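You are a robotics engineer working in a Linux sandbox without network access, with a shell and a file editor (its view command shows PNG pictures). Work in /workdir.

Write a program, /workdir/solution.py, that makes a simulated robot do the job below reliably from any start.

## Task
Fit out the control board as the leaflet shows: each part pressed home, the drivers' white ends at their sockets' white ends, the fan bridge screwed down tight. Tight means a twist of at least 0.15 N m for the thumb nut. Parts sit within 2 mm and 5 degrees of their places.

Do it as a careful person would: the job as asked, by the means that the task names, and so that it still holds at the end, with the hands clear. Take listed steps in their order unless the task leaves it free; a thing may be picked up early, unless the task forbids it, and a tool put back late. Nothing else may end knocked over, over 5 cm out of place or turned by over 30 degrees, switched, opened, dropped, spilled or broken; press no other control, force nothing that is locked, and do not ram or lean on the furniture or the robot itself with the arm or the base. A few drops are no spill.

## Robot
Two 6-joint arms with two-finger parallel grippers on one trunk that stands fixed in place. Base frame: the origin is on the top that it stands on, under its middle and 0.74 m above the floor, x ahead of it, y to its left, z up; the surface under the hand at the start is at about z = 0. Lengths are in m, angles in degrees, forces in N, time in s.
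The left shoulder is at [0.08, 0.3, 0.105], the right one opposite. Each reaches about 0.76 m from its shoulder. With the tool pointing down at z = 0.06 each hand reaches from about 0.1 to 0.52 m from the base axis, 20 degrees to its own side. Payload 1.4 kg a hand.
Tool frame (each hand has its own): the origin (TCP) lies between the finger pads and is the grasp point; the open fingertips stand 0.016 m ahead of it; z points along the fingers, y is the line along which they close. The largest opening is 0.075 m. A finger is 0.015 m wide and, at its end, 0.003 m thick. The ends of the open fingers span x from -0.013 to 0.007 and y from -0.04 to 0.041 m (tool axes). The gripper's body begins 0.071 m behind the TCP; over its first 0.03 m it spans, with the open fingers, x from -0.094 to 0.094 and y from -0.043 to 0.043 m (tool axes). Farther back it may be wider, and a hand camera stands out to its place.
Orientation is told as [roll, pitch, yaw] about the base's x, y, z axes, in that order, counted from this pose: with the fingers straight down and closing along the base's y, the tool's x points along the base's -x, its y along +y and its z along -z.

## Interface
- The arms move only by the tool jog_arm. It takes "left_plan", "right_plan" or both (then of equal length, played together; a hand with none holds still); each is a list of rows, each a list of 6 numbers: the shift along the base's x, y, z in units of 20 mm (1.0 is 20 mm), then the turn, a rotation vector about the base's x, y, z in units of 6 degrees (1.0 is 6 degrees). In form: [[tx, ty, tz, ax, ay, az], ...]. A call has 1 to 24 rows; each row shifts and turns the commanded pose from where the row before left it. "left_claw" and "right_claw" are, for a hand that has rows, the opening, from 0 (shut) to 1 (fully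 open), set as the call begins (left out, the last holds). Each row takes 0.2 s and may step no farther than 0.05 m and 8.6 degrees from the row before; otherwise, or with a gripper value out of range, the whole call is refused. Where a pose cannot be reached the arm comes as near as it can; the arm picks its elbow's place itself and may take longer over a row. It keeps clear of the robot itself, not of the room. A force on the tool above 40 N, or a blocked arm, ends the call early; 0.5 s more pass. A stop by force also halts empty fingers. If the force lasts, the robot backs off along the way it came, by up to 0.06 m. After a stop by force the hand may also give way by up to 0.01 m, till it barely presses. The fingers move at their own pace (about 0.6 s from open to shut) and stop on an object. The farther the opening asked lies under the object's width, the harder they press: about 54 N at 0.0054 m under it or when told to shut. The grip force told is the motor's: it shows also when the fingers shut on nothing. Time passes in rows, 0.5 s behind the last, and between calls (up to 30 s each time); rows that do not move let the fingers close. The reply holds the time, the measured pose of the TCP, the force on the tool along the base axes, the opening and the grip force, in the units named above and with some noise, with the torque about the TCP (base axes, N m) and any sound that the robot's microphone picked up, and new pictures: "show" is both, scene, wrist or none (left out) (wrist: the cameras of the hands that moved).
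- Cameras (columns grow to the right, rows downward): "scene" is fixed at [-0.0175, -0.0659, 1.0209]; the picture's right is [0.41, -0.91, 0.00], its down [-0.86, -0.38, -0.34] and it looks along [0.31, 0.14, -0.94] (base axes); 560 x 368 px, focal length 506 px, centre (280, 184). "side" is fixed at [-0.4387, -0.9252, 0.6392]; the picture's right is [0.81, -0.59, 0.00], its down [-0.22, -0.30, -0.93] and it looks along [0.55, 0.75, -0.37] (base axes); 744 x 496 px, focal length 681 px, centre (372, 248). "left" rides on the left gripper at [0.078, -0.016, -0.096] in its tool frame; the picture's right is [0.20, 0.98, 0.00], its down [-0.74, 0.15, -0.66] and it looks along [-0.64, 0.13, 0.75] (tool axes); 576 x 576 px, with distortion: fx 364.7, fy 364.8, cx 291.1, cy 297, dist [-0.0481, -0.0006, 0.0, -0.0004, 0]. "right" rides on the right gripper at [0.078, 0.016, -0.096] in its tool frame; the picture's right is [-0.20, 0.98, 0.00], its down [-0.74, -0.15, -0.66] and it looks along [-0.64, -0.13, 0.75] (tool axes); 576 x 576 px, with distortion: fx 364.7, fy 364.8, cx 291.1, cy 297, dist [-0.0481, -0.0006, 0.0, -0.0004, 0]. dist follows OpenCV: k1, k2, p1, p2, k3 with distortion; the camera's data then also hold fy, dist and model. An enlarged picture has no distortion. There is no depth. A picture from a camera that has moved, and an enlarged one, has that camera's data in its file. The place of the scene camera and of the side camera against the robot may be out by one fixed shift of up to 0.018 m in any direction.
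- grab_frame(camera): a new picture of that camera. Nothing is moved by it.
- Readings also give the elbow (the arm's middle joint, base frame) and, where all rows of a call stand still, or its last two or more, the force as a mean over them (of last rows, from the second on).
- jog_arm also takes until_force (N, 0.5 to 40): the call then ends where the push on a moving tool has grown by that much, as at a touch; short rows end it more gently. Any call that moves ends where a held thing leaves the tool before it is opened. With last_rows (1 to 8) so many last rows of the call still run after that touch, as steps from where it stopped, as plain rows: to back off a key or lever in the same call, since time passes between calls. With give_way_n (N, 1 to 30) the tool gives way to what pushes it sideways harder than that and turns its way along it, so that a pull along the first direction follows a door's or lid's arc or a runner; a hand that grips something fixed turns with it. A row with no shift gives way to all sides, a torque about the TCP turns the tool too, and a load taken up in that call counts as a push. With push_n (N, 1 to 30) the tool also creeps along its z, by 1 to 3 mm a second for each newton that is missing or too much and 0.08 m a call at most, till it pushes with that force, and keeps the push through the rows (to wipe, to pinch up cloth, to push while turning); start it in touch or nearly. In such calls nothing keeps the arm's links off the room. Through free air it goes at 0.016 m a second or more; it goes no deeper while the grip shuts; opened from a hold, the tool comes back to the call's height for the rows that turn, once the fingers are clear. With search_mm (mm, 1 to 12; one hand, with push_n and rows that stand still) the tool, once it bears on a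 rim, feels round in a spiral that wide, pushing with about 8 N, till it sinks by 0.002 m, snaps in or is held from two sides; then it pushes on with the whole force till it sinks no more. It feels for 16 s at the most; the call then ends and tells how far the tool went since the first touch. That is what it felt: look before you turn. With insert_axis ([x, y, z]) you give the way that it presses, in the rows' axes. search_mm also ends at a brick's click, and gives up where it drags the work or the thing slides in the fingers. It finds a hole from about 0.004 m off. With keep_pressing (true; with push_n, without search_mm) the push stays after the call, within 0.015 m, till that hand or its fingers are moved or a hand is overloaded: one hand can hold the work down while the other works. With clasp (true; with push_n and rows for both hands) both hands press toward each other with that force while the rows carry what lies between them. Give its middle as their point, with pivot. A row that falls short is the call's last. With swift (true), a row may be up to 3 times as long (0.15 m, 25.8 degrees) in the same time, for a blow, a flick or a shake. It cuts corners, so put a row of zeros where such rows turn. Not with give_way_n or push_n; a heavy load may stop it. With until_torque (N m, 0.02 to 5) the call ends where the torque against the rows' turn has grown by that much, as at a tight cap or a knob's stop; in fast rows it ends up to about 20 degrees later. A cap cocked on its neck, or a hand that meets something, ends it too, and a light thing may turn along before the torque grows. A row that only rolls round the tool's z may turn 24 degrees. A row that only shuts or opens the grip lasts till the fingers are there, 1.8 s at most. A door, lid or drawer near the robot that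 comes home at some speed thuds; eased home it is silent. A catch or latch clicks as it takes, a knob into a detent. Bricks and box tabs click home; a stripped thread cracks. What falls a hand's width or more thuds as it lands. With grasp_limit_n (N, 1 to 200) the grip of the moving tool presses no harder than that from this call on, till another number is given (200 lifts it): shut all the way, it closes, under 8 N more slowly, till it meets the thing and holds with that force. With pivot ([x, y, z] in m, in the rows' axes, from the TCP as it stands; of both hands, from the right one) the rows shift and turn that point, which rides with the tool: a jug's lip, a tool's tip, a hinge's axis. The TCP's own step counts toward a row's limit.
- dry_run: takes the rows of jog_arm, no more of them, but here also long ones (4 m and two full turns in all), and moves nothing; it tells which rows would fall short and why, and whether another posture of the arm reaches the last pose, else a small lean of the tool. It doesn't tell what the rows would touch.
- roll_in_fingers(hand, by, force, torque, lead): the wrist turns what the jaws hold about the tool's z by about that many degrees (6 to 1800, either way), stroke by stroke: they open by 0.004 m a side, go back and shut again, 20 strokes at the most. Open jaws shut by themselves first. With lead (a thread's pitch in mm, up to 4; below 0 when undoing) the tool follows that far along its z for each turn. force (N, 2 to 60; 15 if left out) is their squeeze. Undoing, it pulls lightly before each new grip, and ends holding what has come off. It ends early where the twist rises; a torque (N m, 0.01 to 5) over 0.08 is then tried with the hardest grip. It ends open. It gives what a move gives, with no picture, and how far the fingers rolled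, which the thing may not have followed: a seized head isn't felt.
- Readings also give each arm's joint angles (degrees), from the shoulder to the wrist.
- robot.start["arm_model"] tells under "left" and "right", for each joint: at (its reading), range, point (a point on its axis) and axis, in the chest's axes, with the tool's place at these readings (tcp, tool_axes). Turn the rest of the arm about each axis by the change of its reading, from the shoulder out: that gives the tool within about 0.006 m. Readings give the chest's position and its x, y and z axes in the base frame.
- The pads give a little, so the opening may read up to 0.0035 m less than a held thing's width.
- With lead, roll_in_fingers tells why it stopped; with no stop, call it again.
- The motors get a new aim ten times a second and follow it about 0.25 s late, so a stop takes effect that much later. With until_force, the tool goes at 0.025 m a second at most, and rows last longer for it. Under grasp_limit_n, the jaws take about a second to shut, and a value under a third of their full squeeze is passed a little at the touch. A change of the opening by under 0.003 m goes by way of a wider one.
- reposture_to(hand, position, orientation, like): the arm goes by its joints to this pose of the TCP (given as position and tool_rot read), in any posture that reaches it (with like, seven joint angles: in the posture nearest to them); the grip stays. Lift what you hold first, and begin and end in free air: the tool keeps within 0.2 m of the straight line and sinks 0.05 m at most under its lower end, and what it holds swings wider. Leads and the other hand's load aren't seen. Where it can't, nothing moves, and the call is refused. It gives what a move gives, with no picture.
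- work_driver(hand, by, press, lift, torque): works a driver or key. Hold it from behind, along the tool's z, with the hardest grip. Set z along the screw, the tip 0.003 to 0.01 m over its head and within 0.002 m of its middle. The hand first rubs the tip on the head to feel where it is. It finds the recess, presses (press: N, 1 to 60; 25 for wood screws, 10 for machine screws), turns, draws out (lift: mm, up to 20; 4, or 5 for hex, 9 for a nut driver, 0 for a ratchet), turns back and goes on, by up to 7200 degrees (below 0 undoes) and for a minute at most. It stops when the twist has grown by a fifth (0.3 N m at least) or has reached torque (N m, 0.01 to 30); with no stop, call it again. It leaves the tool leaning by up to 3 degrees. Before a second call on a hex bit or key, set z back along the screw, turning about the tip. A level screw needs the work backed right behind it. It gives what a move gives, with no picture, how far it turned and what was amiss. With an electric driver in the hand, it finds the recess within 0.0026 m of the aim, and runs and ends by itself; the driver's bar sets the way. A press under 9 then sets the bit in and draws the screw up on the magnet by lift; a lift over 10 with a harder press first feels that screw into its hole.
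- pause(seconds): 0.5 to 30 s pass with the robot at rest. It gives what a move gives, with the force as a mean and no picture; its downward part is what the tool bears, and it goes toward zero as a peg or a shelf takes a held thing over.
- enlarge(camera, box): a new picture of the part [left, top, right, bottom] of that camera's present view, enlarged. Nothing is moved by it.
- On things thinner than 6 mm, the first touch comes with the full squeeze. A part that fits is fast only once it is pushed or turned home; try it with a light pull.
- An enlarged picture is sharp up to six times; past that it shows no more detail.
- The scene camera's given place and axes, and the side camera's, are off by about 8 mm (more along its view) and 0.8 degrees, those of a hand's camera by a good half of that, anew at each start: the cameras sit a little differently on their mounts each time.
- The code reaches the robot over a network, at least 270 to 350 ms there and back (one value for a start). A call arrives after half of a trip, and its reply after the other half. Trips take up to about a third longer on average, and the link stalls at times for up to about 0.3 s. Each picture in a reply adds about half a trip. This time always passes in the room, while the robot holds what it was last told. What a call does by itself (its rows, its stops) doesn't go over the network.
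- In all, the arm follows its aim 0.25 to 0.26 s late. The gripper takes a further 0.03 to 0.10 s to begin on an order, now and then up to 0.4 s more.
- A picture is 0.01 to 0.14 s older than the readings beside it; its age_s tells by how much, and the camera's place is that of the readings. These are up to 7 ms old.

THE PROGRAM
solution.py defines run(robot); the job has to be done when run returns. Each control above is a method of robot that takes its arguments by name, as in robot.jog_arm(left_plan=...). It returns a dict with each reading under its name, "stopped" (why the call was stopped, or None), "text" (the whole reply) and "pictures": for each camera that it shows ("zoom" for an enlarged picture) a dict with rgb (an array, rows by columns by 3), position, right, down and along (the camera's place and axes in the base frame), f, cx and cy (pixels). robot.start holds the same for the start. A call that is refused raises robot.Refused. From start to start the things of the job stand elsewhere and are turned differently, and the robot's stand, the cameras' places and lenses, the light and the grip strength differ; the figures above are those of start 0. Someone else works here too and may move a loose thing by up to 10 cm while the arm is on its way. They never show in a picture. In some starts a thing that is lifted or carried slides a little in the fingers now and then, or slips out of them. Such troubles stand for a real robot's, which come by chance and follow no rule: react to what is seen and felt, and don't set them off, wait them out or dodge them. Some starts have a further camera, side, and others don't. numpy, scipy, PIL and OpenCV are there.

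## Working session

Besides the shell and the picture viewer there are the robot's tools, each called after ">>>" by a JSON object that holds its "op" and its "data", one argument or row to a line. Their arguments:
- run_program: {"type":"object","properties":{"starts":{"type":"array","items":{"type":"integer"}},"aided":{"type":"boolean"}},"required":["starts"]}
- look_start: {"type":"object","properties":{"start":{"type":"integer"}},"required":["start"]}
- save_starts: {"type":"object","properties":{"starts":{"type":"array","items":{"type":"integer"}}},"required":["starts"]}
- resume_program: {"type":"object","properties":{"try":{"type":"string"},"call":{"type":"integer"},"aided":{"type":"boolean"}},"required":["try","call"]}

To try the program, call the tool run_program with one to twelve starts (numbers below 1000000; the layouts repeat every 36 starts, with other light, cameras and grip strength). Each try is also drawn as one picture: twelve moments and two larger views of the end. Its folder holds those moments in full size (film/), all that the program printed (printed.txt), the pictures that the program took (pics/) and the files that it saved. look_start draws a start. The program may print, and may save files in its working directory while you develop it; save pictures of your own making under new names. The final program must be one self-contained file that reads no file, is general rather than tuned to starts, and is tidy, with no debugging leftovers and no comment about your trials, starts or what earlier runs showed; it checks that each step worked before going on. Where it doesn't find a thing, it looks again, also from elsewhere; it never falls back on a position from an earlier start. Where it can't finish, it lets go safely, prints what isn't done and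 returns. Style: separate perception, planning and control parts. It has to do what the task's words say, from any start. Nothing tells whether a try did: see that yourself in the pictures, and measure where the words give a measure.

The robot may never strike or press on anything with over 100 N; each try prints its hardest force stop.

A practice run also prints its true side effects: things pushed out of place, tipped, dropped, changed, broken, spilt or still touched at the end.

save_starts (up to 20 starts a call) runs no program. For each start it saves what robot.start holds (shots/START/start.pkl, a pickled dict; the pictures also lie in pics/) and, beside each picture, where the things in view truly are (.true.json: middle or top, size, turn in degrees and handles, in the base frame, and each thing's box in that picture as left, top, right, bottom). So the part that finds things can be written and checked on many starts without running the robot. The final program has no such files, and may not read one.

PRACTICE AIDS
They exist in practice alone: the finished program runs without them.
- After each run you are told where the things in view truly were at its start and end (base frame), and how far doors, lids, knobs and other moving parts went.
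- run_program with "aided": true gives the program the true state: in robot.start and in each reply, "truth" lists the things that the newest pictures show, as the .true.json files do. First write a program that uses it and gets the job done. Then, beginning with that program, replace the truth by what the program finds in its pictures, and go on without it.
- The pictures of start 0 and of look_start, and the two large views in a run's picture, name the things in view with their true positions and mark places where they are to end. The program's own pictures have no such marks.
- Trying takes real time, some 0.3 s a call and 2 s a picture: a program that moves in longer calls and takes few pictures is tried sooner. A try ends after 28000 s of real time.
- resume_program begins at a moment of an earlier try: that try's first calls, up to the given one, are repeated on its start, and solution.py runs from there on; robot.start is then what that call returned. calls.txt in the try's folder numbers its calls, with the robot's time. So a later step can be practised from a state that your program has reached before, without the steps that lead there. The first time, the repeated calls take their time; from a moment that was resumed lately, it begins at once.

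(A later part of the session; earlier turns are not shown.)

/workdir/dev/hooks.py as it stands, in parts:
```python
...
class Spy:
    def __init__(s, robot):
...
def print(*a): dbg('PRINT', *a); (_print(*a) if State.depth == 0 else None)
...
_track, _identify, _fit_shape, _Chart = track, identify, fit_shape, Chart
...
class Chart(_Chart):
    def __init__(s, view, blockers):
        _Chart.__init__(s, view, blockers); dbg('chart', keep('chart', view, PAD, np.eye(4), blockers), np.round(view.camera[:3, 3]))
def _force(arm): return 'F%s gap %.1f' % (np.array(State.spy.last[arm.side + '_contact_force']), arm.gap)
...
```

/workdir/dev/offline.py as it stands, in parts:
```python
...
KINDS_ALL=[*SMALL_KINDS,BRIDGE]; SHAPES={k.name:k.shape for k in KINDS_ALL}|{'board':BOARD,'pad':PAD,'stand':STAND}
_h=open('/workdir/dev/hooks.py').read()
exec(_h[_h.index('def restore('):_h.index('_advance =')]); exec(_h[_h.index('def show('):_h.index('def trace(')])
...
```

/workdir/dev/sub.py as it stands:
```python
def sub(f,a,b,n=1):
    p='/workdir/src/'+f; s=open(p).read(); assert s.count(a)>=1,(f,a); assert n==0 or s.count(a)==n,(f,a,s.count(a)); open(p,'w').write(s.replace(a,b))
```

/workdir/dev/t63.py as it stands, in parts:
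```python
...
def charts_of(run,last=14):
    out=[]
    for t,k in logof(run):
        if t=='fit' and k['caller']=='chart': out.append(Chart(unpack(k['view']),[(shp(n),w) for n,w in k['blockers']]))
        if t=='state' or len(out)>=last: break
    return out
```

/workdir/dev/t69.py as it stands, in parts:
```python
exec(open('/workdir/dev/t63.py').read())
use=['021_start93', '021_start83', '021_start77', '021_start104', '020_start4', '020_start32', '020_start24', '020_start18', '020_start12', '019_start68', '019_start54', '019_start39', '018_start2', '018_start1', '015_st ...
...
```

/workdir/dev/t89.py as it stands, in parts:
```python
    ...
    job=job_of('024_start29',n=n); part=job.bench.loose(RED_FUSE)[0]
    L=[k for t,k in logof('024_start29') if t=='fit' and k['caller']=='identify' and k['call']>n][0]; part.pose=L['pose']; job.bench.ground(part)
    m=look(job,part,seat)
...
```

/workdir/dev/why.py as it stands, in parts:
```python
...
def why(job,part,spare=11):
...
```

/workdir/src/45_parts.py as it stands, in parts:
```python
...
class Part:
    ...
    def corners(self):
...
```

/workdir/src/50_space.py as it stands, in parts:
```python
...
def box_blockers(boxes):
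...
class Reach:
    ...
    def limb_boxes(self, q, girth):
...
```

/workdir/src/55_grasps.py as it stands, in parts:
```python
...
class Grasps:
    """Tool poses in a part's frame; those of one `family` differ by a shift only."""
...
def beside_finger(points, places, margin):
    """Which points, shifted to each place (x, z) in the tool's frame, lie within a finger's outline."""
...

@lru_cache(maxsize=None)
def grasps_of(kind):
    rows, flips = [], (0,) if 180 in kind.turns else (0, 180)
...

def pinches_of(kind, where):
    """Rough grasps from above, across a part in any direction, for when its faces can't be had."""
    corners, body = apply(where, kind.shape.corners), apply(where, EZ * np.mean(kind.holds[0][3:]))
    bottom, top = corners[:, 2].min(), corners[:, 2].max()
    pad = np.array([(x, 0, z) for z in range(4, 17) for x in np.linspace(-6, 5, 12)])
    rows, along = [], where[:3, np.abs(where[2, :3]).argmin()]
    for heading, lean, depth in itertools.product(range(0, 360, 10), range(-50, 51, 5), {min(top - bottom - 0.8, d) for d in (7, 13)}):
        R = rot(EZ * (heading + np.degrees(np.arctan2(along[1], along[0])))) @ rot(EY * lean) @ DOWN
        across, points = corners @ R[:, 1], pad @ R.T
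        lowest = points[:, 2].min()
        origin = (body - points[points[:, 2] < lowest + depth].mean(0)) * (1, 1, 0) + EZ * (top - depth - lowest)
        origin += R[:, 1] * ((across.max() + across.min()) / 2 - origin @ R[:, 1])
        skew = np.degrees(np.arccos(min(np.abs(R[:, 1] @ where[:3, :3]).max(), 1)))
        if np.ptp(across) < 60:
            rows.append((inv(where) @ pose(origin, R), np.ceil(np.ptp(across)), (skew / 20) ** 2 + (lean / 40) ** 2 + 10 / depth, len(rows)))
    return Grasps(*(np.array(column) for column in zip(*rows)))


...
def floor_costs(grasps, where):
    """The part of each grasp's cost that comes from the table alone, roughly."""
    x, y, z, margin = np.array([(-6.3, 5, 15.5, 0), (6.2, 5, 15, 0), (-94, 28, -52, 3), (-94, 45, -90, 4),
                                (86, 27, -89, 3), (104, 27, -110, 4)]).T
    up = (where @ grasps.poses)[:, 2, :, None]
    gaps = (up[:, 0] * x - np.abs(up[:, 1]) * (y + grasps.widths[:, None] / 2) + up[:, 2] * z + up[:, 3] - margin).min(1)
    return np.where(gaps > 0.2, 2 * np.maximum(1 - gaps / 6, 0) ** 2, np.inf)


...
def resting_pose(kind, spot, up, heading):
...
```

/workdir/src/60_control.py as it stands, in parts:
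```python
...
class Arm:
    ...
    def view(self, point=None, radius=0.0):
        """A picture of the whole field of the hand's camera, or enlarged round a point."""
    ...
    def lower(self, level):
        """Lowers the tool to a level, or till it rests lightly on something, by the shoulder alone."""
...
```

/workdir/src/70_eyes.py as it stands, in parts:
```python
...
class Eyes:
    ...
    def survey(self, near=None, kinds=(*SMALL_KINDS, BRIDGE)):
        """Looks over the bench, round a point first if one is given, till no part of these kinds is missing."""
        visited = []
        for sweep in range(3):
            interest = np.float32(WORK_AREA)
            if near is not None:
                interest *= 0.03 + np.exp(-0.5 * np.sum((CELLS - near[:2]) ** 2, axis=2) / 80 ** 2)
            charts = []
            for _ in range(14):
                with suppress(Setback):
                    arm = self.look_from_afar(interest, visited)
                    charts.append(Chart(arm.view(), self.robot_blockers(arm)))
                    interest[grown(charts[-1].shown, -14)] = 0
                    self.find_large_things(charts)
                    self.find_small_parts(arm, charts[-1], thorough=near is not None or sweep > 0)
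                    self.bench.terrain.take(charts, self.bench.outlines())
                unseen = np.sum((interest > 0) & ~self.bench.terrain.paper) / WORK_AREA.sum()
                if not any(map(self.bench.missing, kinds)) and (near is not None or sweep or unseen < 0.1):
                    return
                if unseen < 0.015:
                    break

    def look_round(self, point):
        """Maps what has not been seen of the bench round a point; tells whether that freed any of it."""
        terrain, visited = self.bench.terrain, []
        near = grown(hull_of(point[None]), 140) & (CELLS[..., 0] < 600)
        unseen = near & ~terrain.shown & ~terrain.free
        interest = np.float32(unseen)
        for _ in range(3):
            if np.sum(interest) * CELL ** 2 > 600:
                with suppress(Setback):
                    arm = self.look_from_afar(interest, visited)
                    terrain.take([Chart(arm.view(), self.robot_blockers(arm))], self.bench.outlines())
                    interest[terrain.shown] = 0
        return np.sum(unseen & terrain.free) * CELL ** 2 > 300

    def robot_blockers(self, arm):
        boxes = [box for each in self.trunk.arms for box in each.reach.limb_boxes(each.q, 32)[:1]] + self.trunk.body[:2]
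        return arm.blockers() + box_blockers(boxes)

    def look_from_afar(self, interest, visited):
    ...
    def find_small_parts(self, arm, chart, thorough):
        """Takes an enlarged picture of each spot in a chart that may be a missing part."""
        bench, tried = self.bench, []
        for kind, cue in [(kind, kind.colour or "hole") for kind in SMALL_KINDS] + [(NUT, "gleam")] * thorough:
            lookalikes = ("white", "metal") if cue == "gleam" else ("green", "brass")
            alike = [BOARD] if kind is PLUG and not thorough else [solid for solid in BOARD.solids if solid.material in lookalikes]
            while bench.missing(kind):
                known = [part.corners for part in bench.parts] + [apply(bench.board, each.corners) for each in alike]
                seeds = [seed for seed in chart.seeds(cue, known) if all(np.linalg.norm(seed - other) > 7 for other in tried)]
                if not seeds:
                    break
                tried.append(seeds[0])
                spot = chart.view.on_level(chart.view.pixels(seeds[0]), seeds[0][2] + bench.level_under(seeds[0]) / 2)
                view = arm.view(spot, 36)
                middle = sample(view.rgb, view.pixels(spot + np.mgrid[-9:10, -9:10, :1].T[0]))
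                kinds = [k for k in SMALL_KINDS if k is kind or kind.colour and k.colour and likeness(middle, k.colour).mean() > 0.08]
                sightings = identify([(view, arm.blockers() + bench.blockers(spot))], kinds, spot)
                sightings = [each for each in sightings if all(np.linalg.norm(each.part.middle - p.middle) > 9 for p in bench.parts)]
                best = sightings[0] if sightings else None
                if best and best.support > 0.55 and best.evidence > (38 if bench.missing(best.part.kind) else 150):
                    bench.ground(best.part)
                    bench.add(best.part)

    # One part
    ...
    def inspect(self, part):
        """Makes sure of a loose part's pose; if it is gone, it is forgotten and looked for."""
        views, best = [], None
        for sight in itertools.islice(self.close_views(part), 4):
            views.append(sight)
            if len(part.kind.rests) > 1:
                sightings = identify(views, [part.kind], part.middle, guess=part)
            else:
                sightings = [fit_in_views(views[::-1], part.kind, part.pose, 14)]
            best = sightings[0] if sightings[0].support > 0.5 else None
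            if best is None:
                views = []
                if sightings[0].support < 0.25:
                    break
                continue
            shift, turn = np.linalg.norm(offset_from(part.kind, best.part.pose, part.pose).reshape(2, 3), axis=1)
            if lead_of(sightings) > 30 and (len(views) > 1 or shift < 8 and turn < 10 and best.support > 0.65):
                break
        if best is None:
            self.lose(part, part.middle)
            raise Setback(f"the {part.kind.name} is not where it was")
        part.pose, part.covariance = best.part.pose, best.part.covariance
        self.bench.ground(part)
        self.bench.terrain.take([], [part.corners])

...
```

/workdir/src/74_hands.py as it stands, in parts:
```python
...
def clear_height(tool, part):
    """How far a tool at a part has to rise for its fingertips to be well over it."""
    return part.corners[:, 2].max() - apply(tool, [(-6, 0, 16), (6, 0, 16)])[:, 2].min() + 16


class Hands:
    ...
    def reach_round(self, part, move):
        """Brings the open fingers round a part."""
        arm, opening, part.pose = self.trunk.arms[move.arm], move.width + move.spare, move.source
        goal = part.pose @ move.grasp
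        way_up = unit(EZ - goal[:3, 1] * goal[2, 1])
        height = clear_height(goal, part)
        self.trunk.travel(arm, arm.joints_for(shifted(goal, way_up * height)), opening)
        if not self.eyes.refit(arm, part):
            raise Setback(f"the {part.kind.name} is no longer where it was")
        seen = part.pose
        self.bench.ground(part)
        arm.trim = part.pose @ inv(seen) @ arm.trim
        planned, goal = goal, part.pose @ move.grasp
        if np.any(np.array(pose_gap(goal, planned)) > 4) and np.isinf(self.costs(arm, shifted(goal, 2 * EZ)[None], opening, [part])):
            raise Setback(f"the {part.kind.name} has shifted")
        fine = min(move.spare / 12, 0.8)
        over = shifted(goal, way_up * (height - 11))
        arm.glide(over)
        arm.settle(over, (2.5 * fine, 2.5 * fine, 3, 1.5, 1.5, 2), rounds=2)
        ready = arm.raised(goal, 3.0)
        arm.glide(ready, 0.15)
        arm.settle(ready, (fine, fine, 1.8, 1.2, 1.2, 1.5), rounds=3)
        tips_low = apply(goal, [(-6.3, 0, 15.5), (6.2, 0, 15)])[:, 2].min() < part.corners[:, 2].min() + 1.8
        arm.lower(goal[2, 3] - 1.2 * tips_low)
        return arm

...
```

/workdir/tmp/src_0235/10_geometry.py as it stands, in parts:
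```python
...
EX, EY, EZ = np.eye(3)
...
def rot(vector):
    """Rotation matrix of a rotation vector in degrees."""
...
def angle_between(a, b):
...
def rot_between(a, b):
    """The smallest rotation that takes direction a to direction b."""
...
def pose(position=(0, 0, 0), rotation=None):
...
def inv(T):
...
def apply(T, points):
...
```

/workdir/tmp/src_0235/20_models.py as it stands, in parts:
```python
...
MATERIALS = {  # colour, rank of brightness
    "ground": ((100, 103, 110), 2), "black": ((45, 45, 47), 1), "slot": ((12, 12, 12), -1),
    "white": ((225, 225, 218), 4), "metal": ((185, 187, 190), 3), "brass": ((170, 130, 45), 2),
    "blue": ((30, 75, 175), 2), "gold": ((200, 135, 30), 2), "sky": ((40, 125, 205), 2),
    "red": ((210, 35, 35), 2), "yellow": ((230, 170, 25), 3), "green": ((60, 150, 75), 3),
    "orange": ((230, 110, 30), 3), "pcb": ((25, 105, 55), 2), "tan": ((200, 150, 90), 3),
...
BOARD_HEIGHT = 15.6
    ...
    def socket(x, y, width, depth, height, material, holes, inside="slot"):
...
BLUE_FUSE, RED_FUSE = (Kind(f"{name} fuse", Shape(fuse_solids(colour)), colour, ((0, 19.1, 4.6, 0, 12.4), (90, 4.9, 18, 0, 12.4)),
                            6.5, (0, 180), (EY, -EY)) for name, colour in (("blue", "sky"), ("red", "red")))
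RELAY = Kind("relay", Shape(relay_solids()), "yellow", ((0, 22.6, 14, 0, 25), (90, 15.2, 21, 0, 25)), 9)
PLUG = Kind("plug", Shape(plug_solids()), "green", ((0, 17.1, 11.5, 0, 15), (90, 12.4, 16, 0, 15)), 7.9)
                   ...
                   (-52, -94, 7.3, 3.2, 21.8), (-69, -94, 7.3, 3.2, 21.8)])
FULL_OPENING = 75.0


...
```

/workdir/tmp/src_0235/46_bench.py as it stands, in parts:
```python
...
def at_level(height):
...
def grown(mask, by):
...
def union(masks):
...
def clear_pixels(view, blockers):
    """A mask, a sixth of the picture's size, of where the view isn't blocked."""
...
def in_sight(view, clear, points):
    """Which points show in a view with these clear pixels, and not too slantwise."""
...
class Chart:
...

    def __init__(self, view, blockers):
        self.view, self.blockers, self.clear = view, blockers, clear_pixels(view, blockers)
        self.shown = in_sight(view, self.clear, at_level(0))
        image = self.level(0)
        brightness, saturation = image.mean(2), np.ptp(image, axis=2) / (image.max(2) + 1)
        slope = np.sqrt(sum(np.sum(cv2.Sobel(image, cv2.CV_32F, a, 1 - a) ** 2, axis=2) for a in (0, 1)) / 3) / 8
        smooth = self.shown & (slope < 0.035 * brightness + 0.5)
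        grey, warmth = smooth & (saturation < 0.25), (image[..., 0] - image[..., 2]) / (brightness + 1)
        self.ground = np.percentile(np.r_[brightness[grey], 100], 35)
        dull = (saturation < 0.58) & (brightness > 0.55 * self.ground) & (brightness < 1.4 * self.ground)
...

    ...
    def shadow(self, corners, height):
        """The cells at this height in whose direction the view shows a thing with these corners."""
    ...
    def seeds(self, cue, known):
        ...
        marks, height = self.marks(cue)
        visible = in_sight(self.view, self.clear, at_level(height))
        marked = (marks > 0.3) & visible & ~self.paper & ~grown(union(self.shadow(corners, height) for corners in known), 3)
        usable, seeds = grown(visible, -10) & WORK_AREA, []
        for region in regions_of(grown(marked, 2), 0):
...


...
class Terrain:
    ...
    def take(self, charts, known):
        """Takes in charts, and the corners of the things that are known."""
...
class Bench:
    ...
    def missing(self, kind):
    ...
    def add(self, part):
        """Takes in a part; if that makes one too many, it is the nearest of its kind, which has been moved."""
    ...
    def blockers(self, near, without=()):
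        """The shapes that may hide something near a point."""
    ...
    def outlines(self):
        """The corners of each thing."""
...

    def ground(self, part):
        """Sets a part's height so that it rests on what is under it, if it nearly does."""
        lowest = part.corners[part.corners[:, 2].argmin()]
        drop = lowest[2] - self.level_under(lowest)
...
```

```bash
cd /workdir; python3 - <<'E'
exec(open('/workdir/dev/sub.py').read())
sub('20_models.py','''6.5, (0, 180), (EY, -EY)) for name''','''6.5, (0, 180), (rot(3 * EX) @ EY, rot(-3 * EX) @ -EY)) for name''')
sub('20_models.py','''FULL_OPENING = 75.0
''','''FINGER_CORNERS = np.array([(-6.3, 0, 15.5), (6.2, 0, 15), (4.5, 0, 16), (-6.1, 0, 16)])
FULL_OPENING = 75.0
''')
s=open('src/55_grasps.py').read()
a=s.index('@lru_cache(maxsize=None)\ndef grasps_of'); b=s.index('def pinches_of')
s=s[:a]+'''def lowest_places(kind, R, face_middle):
    """For a part that rests flat, the places of a face's middle in the tool's frame at which the fingertips just clear the table."""
    places = []
    for up in kind.rests:
        slope, height = up @ R, up @ face_middle - (kind.shape.corners @ up).min()
        if height < 4 and abs(slope[1]) < 0.1 and slope[2] < -0.4:
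            places += [(x, np.max((height - 0.9 + (FINGER_CORNERS - EX * x) @ slope) / slope[2])) for x in np.arange(-12, 8, 1.0)]
    return places


@lru_cache(maxsize=None)
def grasps_of(kind):
    rows, flips = [], (0,) if 180 in kind.turns else (0, 180)
    for family, ((heading, width, length, bottom, top), flip, lean) in enumerate(itertools.product(kind.holds, flips, kind.leans)):
        closing, middle = rot(EZ * (heading + flip)) @ EX, EZ * (top + bottom) / 2
        approach = rot(closing * lean) @ -EZ
        R = np.column_stack([np.cross(closing, approach), closing, approach])
        usual = list(itertools.product(np.arange(-12, 7, 2.0), np.arange(0, 19, 1.5)))
        places = np.array(usual + lowest_places(kind, R, middle))
        grid = np.array(list(itertools.product(np.linspace(-0.47, 0.47, 15) * length, np.linspace(-0.47, 0.47, 15) * (top - bottom))))
        face = np.outer(grid[:, 0], np.cross(EZ, closing)) + np.outer(grid[:, 1], EZ)
        wider = kind.shape.corners[np.abs(kind.shape.corners @ closing) > width / 2 + 1] - middle
        on_pad, in_the_way = beside_finger(face @ R, places, -0.5), beside_finger(wider @ R, places, 1.5).any(1)
        share = on_pad.mean(1) + 1e-6
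        askew = np.abs(on_pad @ grid[:, 0]) / (share * len(grid))
        costs = (45 / (share * length * (top - bottom))) ** 2 + (askew / 4) ** 2 + 2.0 * (1 - share) ** 2
        costs += (min(abs(lean), 60) / 60) ** 2 + ((places[:, 1] - 9) / 14) ** 2 + 99 * in_the_way
        limits = np.where(np.arange(len(places)) < len(usual), min(costs.min() + 2.8, 30), 16)
        for k in np.flatnonzero(costs < limits):
            rows.append((pose(middle - R @ (places[k, 0], 0, places[k, 1]), R), width, costs[k], family))
    return Grasps(*(np.array(column) for column in zip(*rows)))


'''+s[b:]
open('src/55_grasps.py','w').write(s)
sub('74_hands.py','''apply(tool, [(-6, 0, 16), (6, 0, 16)])''','''apply(tool, FINGER_CORNERS)''')
sub('74_hands.py','''        tips_low = apply(goal, [(-6.3, 0, 15.5), (6.2, 0, 15)])[:, 2].min() < part.corners[:, 2].min() + 1.8
        arm.lower(goal[2, 3] - 1.2 * tips_low)''','''        to_the_table = apply(goal, FINGER_CORNERS)[:, 2].min() < part.corners[:, 2].min() + 2.2
        arm.lower(goal[2, 3] - 4.5 * to_the_table)''')
sub('46_bench.py','''        """Sets a part's height so that it rests on what is under it, if it nearly does."""
''','''        """Sets a part's height so that it rests on what is under it, if it nearly does; with `flat`, a flat one's tilt too."""
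        for up in part.kind.rests if flat and np.ptp(part.corners[:, 2]) < 8 else ():
            if angle_between(up, part.pose[2, :3]) < 6:
                turned = pose(part.middle, rot_between(part.pose[:3, :3] @ up, EZ) @ part.pose[:3, :3])
                part.pose = turned @ pose(-part.kind.shape.centre)
''')
sub('46_bench.py','''    def ground(self, part):''','''    def ground(self, part, flat=False):''')
sub('70_eyes.py','''        self.bench.ground(part)
        self.bench.terrain.take([], [part.corners])''','''        self.bench.ground(part, flat=True)
        self.bench.terrain.take([], [part.corners])''')
E
sed -i 's/job.bench.ground(part)/job.bench.ground(part,True)/; /^L={k/,$d' dev/t89.py; python3 dev/t89.py 2>&1 | cut -c1-250
cat > dev/t90.py <<'E'
exec(open('/workdir/dev/why.py').read())
g=grasps_of(RED_FUSE); T=resting_pose(RED_FUSE,(300,0),RED_FUSE.rests[0],0); f=np.isfinite(floor_costs(g,T)); W=T@g.poses
for fam in np.unique(g.family[f]):
    r=np.flatnonzero(f&(g.family==fam)); k=r[g.costs[r].argmin()]
    print(fam,'lean %.0f'%(np.degrees(np.arccos(-W[k,2,2]))*np.sign(W[k,2,0])),'toward head' if W[k,:3,2]@T[:3,2]>0 else 'toward blades',len(r),'cost %.1f'%g.costs[k],'org',inv(g.poses[k])[:3,3].round(1),'tip %.1f'%apply(W[k],FINGER_CORNERS)[:,2].min())
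E
python3 dev/t90.py
```

```text
red fuse@[174. -76.   2.] up[-0.   1.   0.1] [-0.    1.    0.05] grasps 14417 take [246 248] seat [1095 1458] both [0 1] min 19.8 cpu 4.7
  leans [-30. -25. -20. -15. -10.   0.   5.  10.  15.  20.]
  leans [-30. -25. -20. -15. -10.   0.   5.  10.  15.  20.  25.  30.]
   Move(19.8 R w19+11 lean 32>-55 final up[0. 0. 1.] org[-4.9  0.  15.3]) cpu 9.2
red fuse@[316. -49.  29.] up[0. 0. 1.] [0. 0. 1.] grasps 14417 take [724 977] seat [1095 1458] both [724 977] min 1.2 cpu 6.8
  leans [ 0.  5. 10. 15. 20. 25. 30. 35. 40. 45. 50. 55. 60.]
  leans [ 0.  5. 10. 15. 20. 25. 30. 35. 40. 45. 50. 55. 60.]
   Move(1.2 R w5+11 lean 0>0 final up[0. 0. 1.] org[-2.   0.  21.2]) cpu 13.2
red fuse@[174. 135.   2.] up[-0.   1.   0.1] [-0.    1.    0.05] grasps 14417 take [182 318] seat [1095 1458] both [12 11] min 7.8 cpu 4.0
  leans [-40. -35. -30. -25. -20. -15. -10.   0.   5.  10.  15.  20.  25.  30.]
  leans [-35. -30. -25. -20. -15. -10.   0.   5.  10.  15.  20.  25.  30.  35.]
   Move(7.8 R w19+11 lean 32>-55 final up[0. 0. 1.] org[-0.9  0.  17.1]) cpu 8.0
red fuse@[173. 131.   2.] up[-0.   1.   0.1] [-0.    1.    0.05] grasps 14417 take [182 321] seat [1095 1458] both [12 11] min 7.8 cpu 4.3
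  leans [-40. -35. -30. -25. -20. -15. -10.   0.   5.  10.  15.  20.  25.  30.]
  leans [-35. -30. -25. -20. -15. -10.   0.   5.  10.  15.  20.  25.  30.  35.  40.]
   Move(7.8 R w19+11 lean 32>-55 final up[0. 0. 1.] org[-0.9  0.  17.1]) cpu 9.2
red fuse@[174. 134.   2.] up[-0.   1.   0.1] [-0.    1.    0.05] grasps 14417 take [182 318] seat [1095 1458] both [12 11] min 7.8 cpu 5.0
  leans [-40. -35. -30. -25. -20. -15. -10.   0.   5.  10.  15.  20.  25.  30.]
  leans [-35. -30. -25. -20. -15. -10.   0.   5.  10.  15.  20.  25.  30.  35.  40.]
   Move(7.8 R w19+11 lean 32>-55 final up[0. 0. 1.] org[-0.9  0.  17.1]) cpu 9.9
9 lean -48 toward head 4 cost 12.3 org [11.4  0.   7.5] tip 0.9
10 lean -43 toward head 6 cost 11.6 org [10.7  0.   9.1] tip 0.9
11 lean -38 toward head 7 cost 10.4 org [11.1  0.   9.7] tip 0.9
12 lean -33 toward head 8 cost 9.2 org [10.4  0.  10.9] tip 0.9
13 lean -28 toward head 8 cost 8.1 org [ 9.6  0.  11.9] tip 0.9
14 lean -23 toward head 9 cost 7.1 org [ 9.8  0.  12.4] tip 0.9
15 lean -18 toward head 12 cost 3.6 org [ 6.   0.  13.4] tip 0.1
16 lean -13 toward head 15 cost 3.6 org [ 6.1  0.  13.9] tip 0.4
17 lean -8 toward head 18 cost 2.5 org [ 8.2  0.  13. ] tip -0.4
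18 lean -3 toward blades 24 cost 2.0 org [ 6.2  0.  13.5] tip -0.3
19 lean 2 toward blades 23 cost 2.0 org [ 6.2  0.  14. ] tip -0.3
20 lean 7 toward blades 19 cost 3.5 org [ 6.1  0.  16.1] tip 0.7
21 lean 12 toward blades 17 cost 3.5 org [ 6.   0.  16.6] tip 0.2
22 lean 17 toward blades 13 cost 4.2 org [ 3.8  0.  17.1] tip 0.3
23 lean 22 toward blades 12 cost 4.0 org [ 3.6  0.  17.6] tip -0.0
24 lean 27 toward blades 10 cost 4.3 org [-0.6  0.  16.6] tip 0.1
25 lean 32 toward blades 12 cost 3.9 org [-2.9  0.  15.6] tip 0.0
```

```bash
cd /workdir; python3 - <<'E'
exec(open('/workdir/dev/sub.py').read())
sub('55_grasps.py','min(costs.min() + 2.8, 30), 16)','min(costs.min() + 2.8, 30), 12)')
sub('55_grasps.py','''    x, y, z, margin = np.array([(-6.3, 5, 15.5, 0), (6.2, 5, 15, 0), (-94, 28, -52, 3), (-94, 45, -90, 4),
                                (86, 27, -89, 3), (104, 27, -110, 4)]).T''','''    body = [(-94, 28, -52, 3), (-94, 45, -90, 4), (86, 27, -89, 3), (104, 27, -110, 4)]
    x, y, z, margin = np.array([(x, 5, z, 0) for x, _, z in FINGER_CORNERS] + body).T''')
sub('46_bench.py','''    def __init__(self, view, blockers):
        self.view, self.blockers, self.clear = view, blockers, clear_pixels(view, blockers)
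        self.shown = in_sight(view, self.clear, at_level(0))''','''    def __init__(self, view, hand, body):
        self.view, self.blockers, self.past_hand = view, hand + body, clear_pixels(view, hand)
        self.shown = in_sight(view, self.past_hand & clear_pixels(view, body), at_level(0))''')
sub('46_bench.py','''        visible = in_sight(self.view, self.clear, at_level(height))
        marked = (marks > 0.3) & visible & ~self.paper & ~grown(union(self.shadow(corners, height) for corners in known), 3)''',
'''        visible = in_sight(self.view, self.past_hand, at_level(height)) & (cue in MATERIALS or grown(self.shown, 12))
        marked = (marks > 0.3) & visible & ~self.paper & ~grown(union(self.shadow(corners, height) for corners in known), 3)''')
sub('70_eyes.py','''charts.append(Chart(arm.view(), self.robot_blockers(arm)))''','''charts.append(self.chart(arm))''')
sub('70_eyes.py','''terrain.take([Chart(arm.view(), self.robot_blockers(arm))], self.bench.outlines())''','''terrain.take([self.chart(arm)], self.bench.outlines())''')
sub('70_eyes.py','''    def robot_blockers(self, arm):
        boxes = [box for each in self.trunk.arms for box in each.reach.limb_boxes(each.q, 32)[:1]] + self.trunk.body[:2]
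        return arm.blockers() + box_blockers(boxes)
''','''    def chart(self, arm):
        body = [each.reach.limb_boxes(each.q, 32)[0] for each in self.trunk.arms] + self.trunk.body[:2]
        return Chart(arm.view(), arm.blockers(), box_blockers(body))
''')
h=open('dev/hooks.py').read()
h=h.replace("""    def __init__(s, view, blockers):
        _Chart.__init__(s, view, blockers); dbg""","""    def __init__(s, view, blockers, body):
        _Chart.__init__(s, view, blockers, body); dbg""")
open('dev/hooks.py','w').write(h)
h=open('dev/t63.py').read().replace("k['blockers']]))","k['blockers']],[]))"); open('dev/t63.py','w').write(h)
E
grep -n "def hidden" -A16 src/30_fit.py; sed -n '/^class Fit/,/^def /p;/^def fit_shape/,/^def /p' src/30_fit.py
```

```text
46:    def hidden(self, pixels, depths, blockers):
47-        """Which pixels show one of the blockers (shape, pose) in front of these depths."""
48-        out = np.zeros(len(pixels), bool)
49-        for shape, where in blockers:
50-            out |= shape.cast(inv(self.camera) @ where, self.slopes(pixels))[1] < depths
51-        return out
52-
53-
54-def camera_pose(picture):
55-    axes = np.column_stack([picture[k] for k in ("right", "down", "along")])
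56-    return pose(np.array(picture["position"]) * 1000, Rotation.from_matrix(axes).as_matrix())
57-
58-
59-def sample(image, pixels):
60-    pixels = pixels.astype(np.float32)
61-    return cv2.remap(image, pixels[..., 0], pixels[..., 1], cv2.INTER_LINEAR, borderMode=cv2.BORDER_REPLICATE)
62-
class Fit:
    """A fitted pose, its information matrix, and how well the picture bears it out."""
    pose: np.ndarray
    information: np.ndarray
    support: float = 0.0
    evidence: float = 0.0
    points: int = 0

    def spread(self):
        return np.sqrt(np.diag(np.linalg.inv(self.information)))


def belief(shift, turn):
def fit_shape(view, shape, start, prior, reach=1.5, blockers=(), expected=None, quick=False):
    """Moves a shape from its start pose till its edges lie on the picture's, up to `reach` mm away."""
    expected = start if expected is None else expected
    scale = view.f / max(view.depth(apply(start, shape.centre)), 60.0)
    ranges = [max(reach * scale, 3.0)]
    while ranges[-1] > 4.0:
        ranges.append(ranges[-1] / (2.5 if quick else 2.0))
    where, information = start, prior
    for search in ranges + ([] if quick else [2.5]):
        step = max(1, int(round(search / 7)))
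        outline = Outline(view, shape, where, 7.0 if quick or step > 1 else 4.0, blockers, coarse=search > 1.2 * scale)
        if len(outline) < 12:
            return Fit(where, prior)
        offsets, strengths = outline.candidates(view, int(np.ceil(search / step)), step)
        J = outline.jacobian(view, where)
        bias, move = difference(expected, where), np.zeros(6)
        for width in np.maximum(search * np.array([0.6, 0.45, 0.35, 0.25, 0.2]), 0.6):
            misses = offsets - (J @ move)[:, None]
            weights = strengths * np.exp(-0.5 * (misses / width) ** 2)
            total = weights.sum(1)
            target = (weights * offsets).sum(1) / (total + 1e-9)
            weight = total / (total + 0.25) / (4 * width) ** 2
            information = J.T @ (J * weight[:, None]) + prior
            move = np.linalg.solve(information, J.T @ (weight * target) + prior @ bias)
        where = nudged(where, move)
    misses = offsets - (J @ move)[:, None]
    found = np.minimum((strengths * np.exp(-0.5 * (misses / 1.2) ** 2)).max(1) / shape.crispness, 1.1)
    contrast = outline.materials[0] != outline.materials[1]
    length = (7.0 if quick else 4.0) / scale
    evidence = length * np.sum(found - np.where(contrast, 0.45, 0.2))
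    return Fit(where, information, float(found[contrast].mean()) if contrast.any() else 0.0, evidence, len(outline))


def likeness(rgb, material):
```

```bash
cd /workdir; python3 - <<'E'
exec(open('/workdir/dev/sub.py').read())
sub('70_eyes.py','''                best = sightings[0] if sightings else None
                if best and best.support > 0.55 and best.evidence > (38 if bench.missing(best.part.kind) else 150):
                    bench.ground(best.part)
                    bench.add(best.part)
''','''                if sightings and self.is_convincing(sightings[0]):
                    bench.ground(sightings[0].part)
                    bench.add(sightings[0].part)

    def is_convincing(self, sighting):
        """It takes more evidence for a part that isn't missed, and for a plug that may be just its socket."""
        part = sighting.part
        doubtful = not self.bench.missing(part.kind) or part.kind is PLUG and part.corners[:, 2].min() > BOARD_HEIGHT + 7
        return sighting.support > 0.55 and sighting.evidence > (150 if doubtful else 38)
''')
E
grep -v "board #\|seat #\|twists\|identify\|chart" runs/024_start8/debug.txt | cut -c1-190 | sed 's/red fuse@/@/; s/  */ /g' | sed -n '4,60p'; grep "PRINT\|plan \|dry" runs/024_start24/debug.txt | cut -c1-190
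```

```text
 78 216 CHOSEN @[ 122. -227. 2.] up[0. 1. 0.]
 78 216 > fit 10 A fuse red fuse [311.8 -48.8 25.6]
 78 216 > advance @[ 122. -227. 2.] up[0. 1. 0.] [311.8 -48.8 25.6]
 80 219 plan @[ 122. -228. 2.] up[0. 1. 0.] -> None (cpu 9)
 80 219 plan @[ 122. -228. 2.] up[0. 1. 0.] -> None 
 80 219 look_round [ 121.82 -227.51 2.45] -> False 
 80 219 > room_for @[ 122. -228. 2.] up[0. 1. 0.] [311.8 -48.8 25.6] (relay@[440. -95. 17.] up[ 0. -0. 1.] plug@[ 199. -256. 12.] up[ 0. -0. 1.] plug@[ 364. -285. 12.
 81 219 [dry_run] every row is in reach
 82 219 [dry_run] every row is in reach
 83 219 [dry_run] every row is in reach
 84 219 [dry_run] every row is in reach
 85 219 [dry_run] every row is in reach
 86 219 [dry_run] every row is in reach
 87 219 [dry_run] every row is in reach
 88 219 [dry_run] every row is in reach
 89 219 [dry_run] every row is in reach
 90 219 [dry_run] every row is in reach
 90 219 plan @[ 122. -228. 2.] up[0. 1. 0.] -> RoughMove(13.7 R w21+11 lean 15>15 [ 172. -119.] up[0. 1. 0.] org[ 4.3 -1.2 17.1]) 
 90 219 room_for -> (@[ 122. -228. 2.] up[0. 1. 0.] RoughMove(13.7 R w21+11 lean 15>15 [ 172. -119.] up[0. 1. 0.] org[ 4.3 -1.2 17.1])) 
 90 219 > pick @[ 122. -228. 2.] up[0. 1. 0.] RoughMove(13.7 R w21+11 lean 15>15 [ 172. -119.] up[0. 1. 0.] org[ 4.3 -1.2 17.1])
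 92 240 refit #23 [-0.6 -0.6 0.6 -0.3 -0.3 0.6] sup 0.84
 96 247 lower 16.53 -> None z 16.8 F[-0.6 -2.6 0. ] gap 32.4 
 96 247 reach_round @[ 122. -228. 2.] up[0. 1. 0.] RoughMove(13.7 R w21+11 lean 15>15 [ 172. -119.] up[0. 1. 0.] org[ 4.3 -1.2 17.1]) -> right err [-1.1 -0.6 -0.9 -0.1 -0.1 
 99 251 measure_load #24 [ 1.5 1.6 1. -0.8 0.1 9.9] sup 0.76
 99 251 pick -> right F[-1.7 -0.3 -0.3] gap 17.9 
 99 251 > set_down right [ 172.1 -119.4 2.4]
 101 254 measure_load #25 [-0. -0. 0.1 -1.2 1.6 -0. ] sup 0.83
 106 263 lower 16.20 -> None z 16.8 F[-1.3 -1.5 3.6] gap 17.9 
 108 266 advance -> False 
 108 266 > advance @[ 173. -121. 2.] up[0. 1. 0.] [311.8 -48.8 25.6]
 110 269 plan @[ 174. -120. 2.] up[-0. -1. 0.] -> Move(26.5 L w19+11 lean -1>0 [175. 183.] up[-0. 1. 0.] org[ 6.2 0. 15. ]) 
 110 269 > pick @[ 174. -120. 2.] up[-0. -1. 0.] Move(26.5 L w19+11 lean -1>0 [175. 183.] up[-0. 1. 0.] org[ 6.2 0. 15. ])
 113 284 refit #27 [ 0.2 -0.1 -0.8 0. 0.2 0. ] sup 0.89
 120 295 lower 17.46 -> None z 18.8 F[0. 0. 2.9] gap 30.2 
 120 295 reach_round @[ 174. -120. 2.] up[-0. -1. 0.] Move(26.5 L w19+11 lean -1>0 [175. 183.] up[-0. 1. 0.] org[ 6.2 0. 15. ]) -> left err [-0. 0.1 1.3 -0.2 -0.1 -0.
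 123 299 measure_load #28 [ 1.9 0.6 0.7 -0.1 -0.9 0.8] sup 0.82
 123 299 pick -> left F[-2.8 6.5 -1.9] gap 17.9 
 123 299 > set_down left [175. 182.9 2.4]
 125 304 measure_load #29 [ 0.2 -0. -0.4 0.1 -0.2 -0.1] sup 0.77
 130 313 lower 17.93 -> None z 18.7 F[-1.5 1.6 5.4] gap 17.9 
 132 317 advance -> False 
 132 317 > advance @[174. 181. 3.] up[-0. 1. -0.] [311.8 -48.8 25.6]
 134 319 plan @[174. 180. 2.] up[-0. 1. 0.1] -> Move(7.0 L w19+11 lean 35>-50 final up[0. 0. 1.] org[-3.3 0. 16. ]) (cpu 5)
 134 319 > pick @[174. 180. 2.] up[-0. 1. 0.1] Move(7.0 L w19+11 lean 35>-50 final up[0. 0. 1.] org[-3.3 0. 16. ])
 136 329 refit #31 [-0.3 1.9 0.7 -0.2 0.9 0.2] sup 0.86
 140 336 lower 16.18 -> None z 20.0 F[-1.1 1.5 4.9] gap 30.3 
 140 336 reach_round @[174. 180. 2.] up[-0. 1. 0.1] Move(7.0 L w19+11 lean 35>-50 final up[0. 0. 1.] org[-3.3 0. 16. ]) -> left err [ 0.5 -0.5 2.6 -0.5 -0.4 0. ] 
 143 340 measure_load #32 [ 0.8 1.6 0.6 -0.4 3.7 -1.1] sup 0.85
 143 340 pick -> left F[ 1. -0.6 0.1] gap 17.9 
 143 340 > insert left [311.8 -48.8 25.6]
 146 348 measure_load #33 [-0.4 0.1 0.6 -0.3 0.4 -0.1] sup 0.94
 150 354 measure_load #35 [-0.3 0.1 0.4 -0.3 0.2 -0.2] sup 0.92
 152 357 measure_load #37 [-0.3 0. 0.4 -0.4 0.2 -0.3] sup 0.91
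 155 361 measure_load #39 [-0.1 0. 0.1 -0.3 0.4 -0.2] sup 0.91
 155 361 line_up left [311.8 -48.8 25.6] -> None part-seat [-0.3 -0.3 9.1 -0.8 0.4 0.7] F[ 0.9 -0.9 0. ] gap 17.9 q3 108 
 158 367 lower 37.56 -> None part-seat [ 0.6 0.4 6.9 -0.6 0.3 0.9] F[-1.5 3.8 3.1] gap 17.9 
 159 368 push 10 [312.47 -48.45 32.47] -> False part-seat [-0.4 -0.3 3.6 -0.3 0.9 0.4] F[-1.1 -0.3 9.7] gap 17.9 
  83  243      [dry_run] every row is in reach
  83  243    plan blue driver@[135. 239.  12.] up[-0.  0. -1.]  -> Move(19.6 L w15+11 lean 30>-50 [223.   4.] up[-0. -1. -0.] org[ 7.5 -0.   7.4])  (cpu 5)
 109  298      [dry_run] right hand would fall short: row 1 (row 1: the arm would meet the other arm; short by 0.043 m and 9.0 degrees; no clear posture reaches the last pose from here; it d
 110  298      [dry_run] right hand would fall short: row 1 (row 1: the arm would meet the other arm; short by 0.043 m and 9.0 degrees; no clear posture reaches the last pose from here; it d
 110  298    plan blue driver@[219.  -1.  10.] up[ 0. -1. -0.]  -> None  (cpu 13)
 111  298      [dry_run] right hand would fall short: row 1 (row 1: the arm would meet the other arm; short by 0.128 m and 24.0 degrees; no clear posture reaches the last pose from here; it 
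 112  298      [dry_run] right hand would fall short: row 1 (row 1: the arm would meet the other arm; short by 0.128 m and 24.0 degrees; no clear posture reaches the last pose from here; it 
 112  298    plan blue driver@[219.  -1.  10.] up[ 0. -1. -0.]  -> None  
 115  330     plan red fuse@[160. -29.   2.] up[-0.  -1.   0.1]  -> Move(14.1 R w19+11 lean -3>0 [ 172. -149.] up[0. 1. 0.] org[ 6.2  0.  15. ])  
 137  367      [dry_run] every row is in reach
 138  367      [dry_run] every row is in reach
 138  367    plan blue driver@[220.  -2.  10.] up[-0.  -1.  -0.1]  -> Move(12.0 R w15+11 lean -48>35 [219.   0.] up[-0. -0.  1.] org[-2.9  0.  15.4])  (cpu 5)
 160  416    plan blue driver@[216.   2.  12.] up[-0. -0.  1.]  -> Move(1.0 L w15+11 lean -5>-5 final up[0. 0. 1.] org[-1.4 -0.  20.5])  (cpu 5)
 163  435   PRINT driver X: the blue driver is no longer where it was; trying again
 167  442   PRINT driver X: the blue driver is not where it was; trying again
 175  467    plan blue driver@[148. -37.  12.] up[-0. -0.  1.]  -> Move(1.0 L w15+11 lean -5>-5 final up[0. 0. 1.] org[-1.4 -0.  20.5])  (cpu 5)
 211  541  PRINT Not done: driver Y, driver Z, driver FEED, 15 A fuse, 10 A fuse, relay, BED plug, HEAD plug, fan bridge, left nut, right nut
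```

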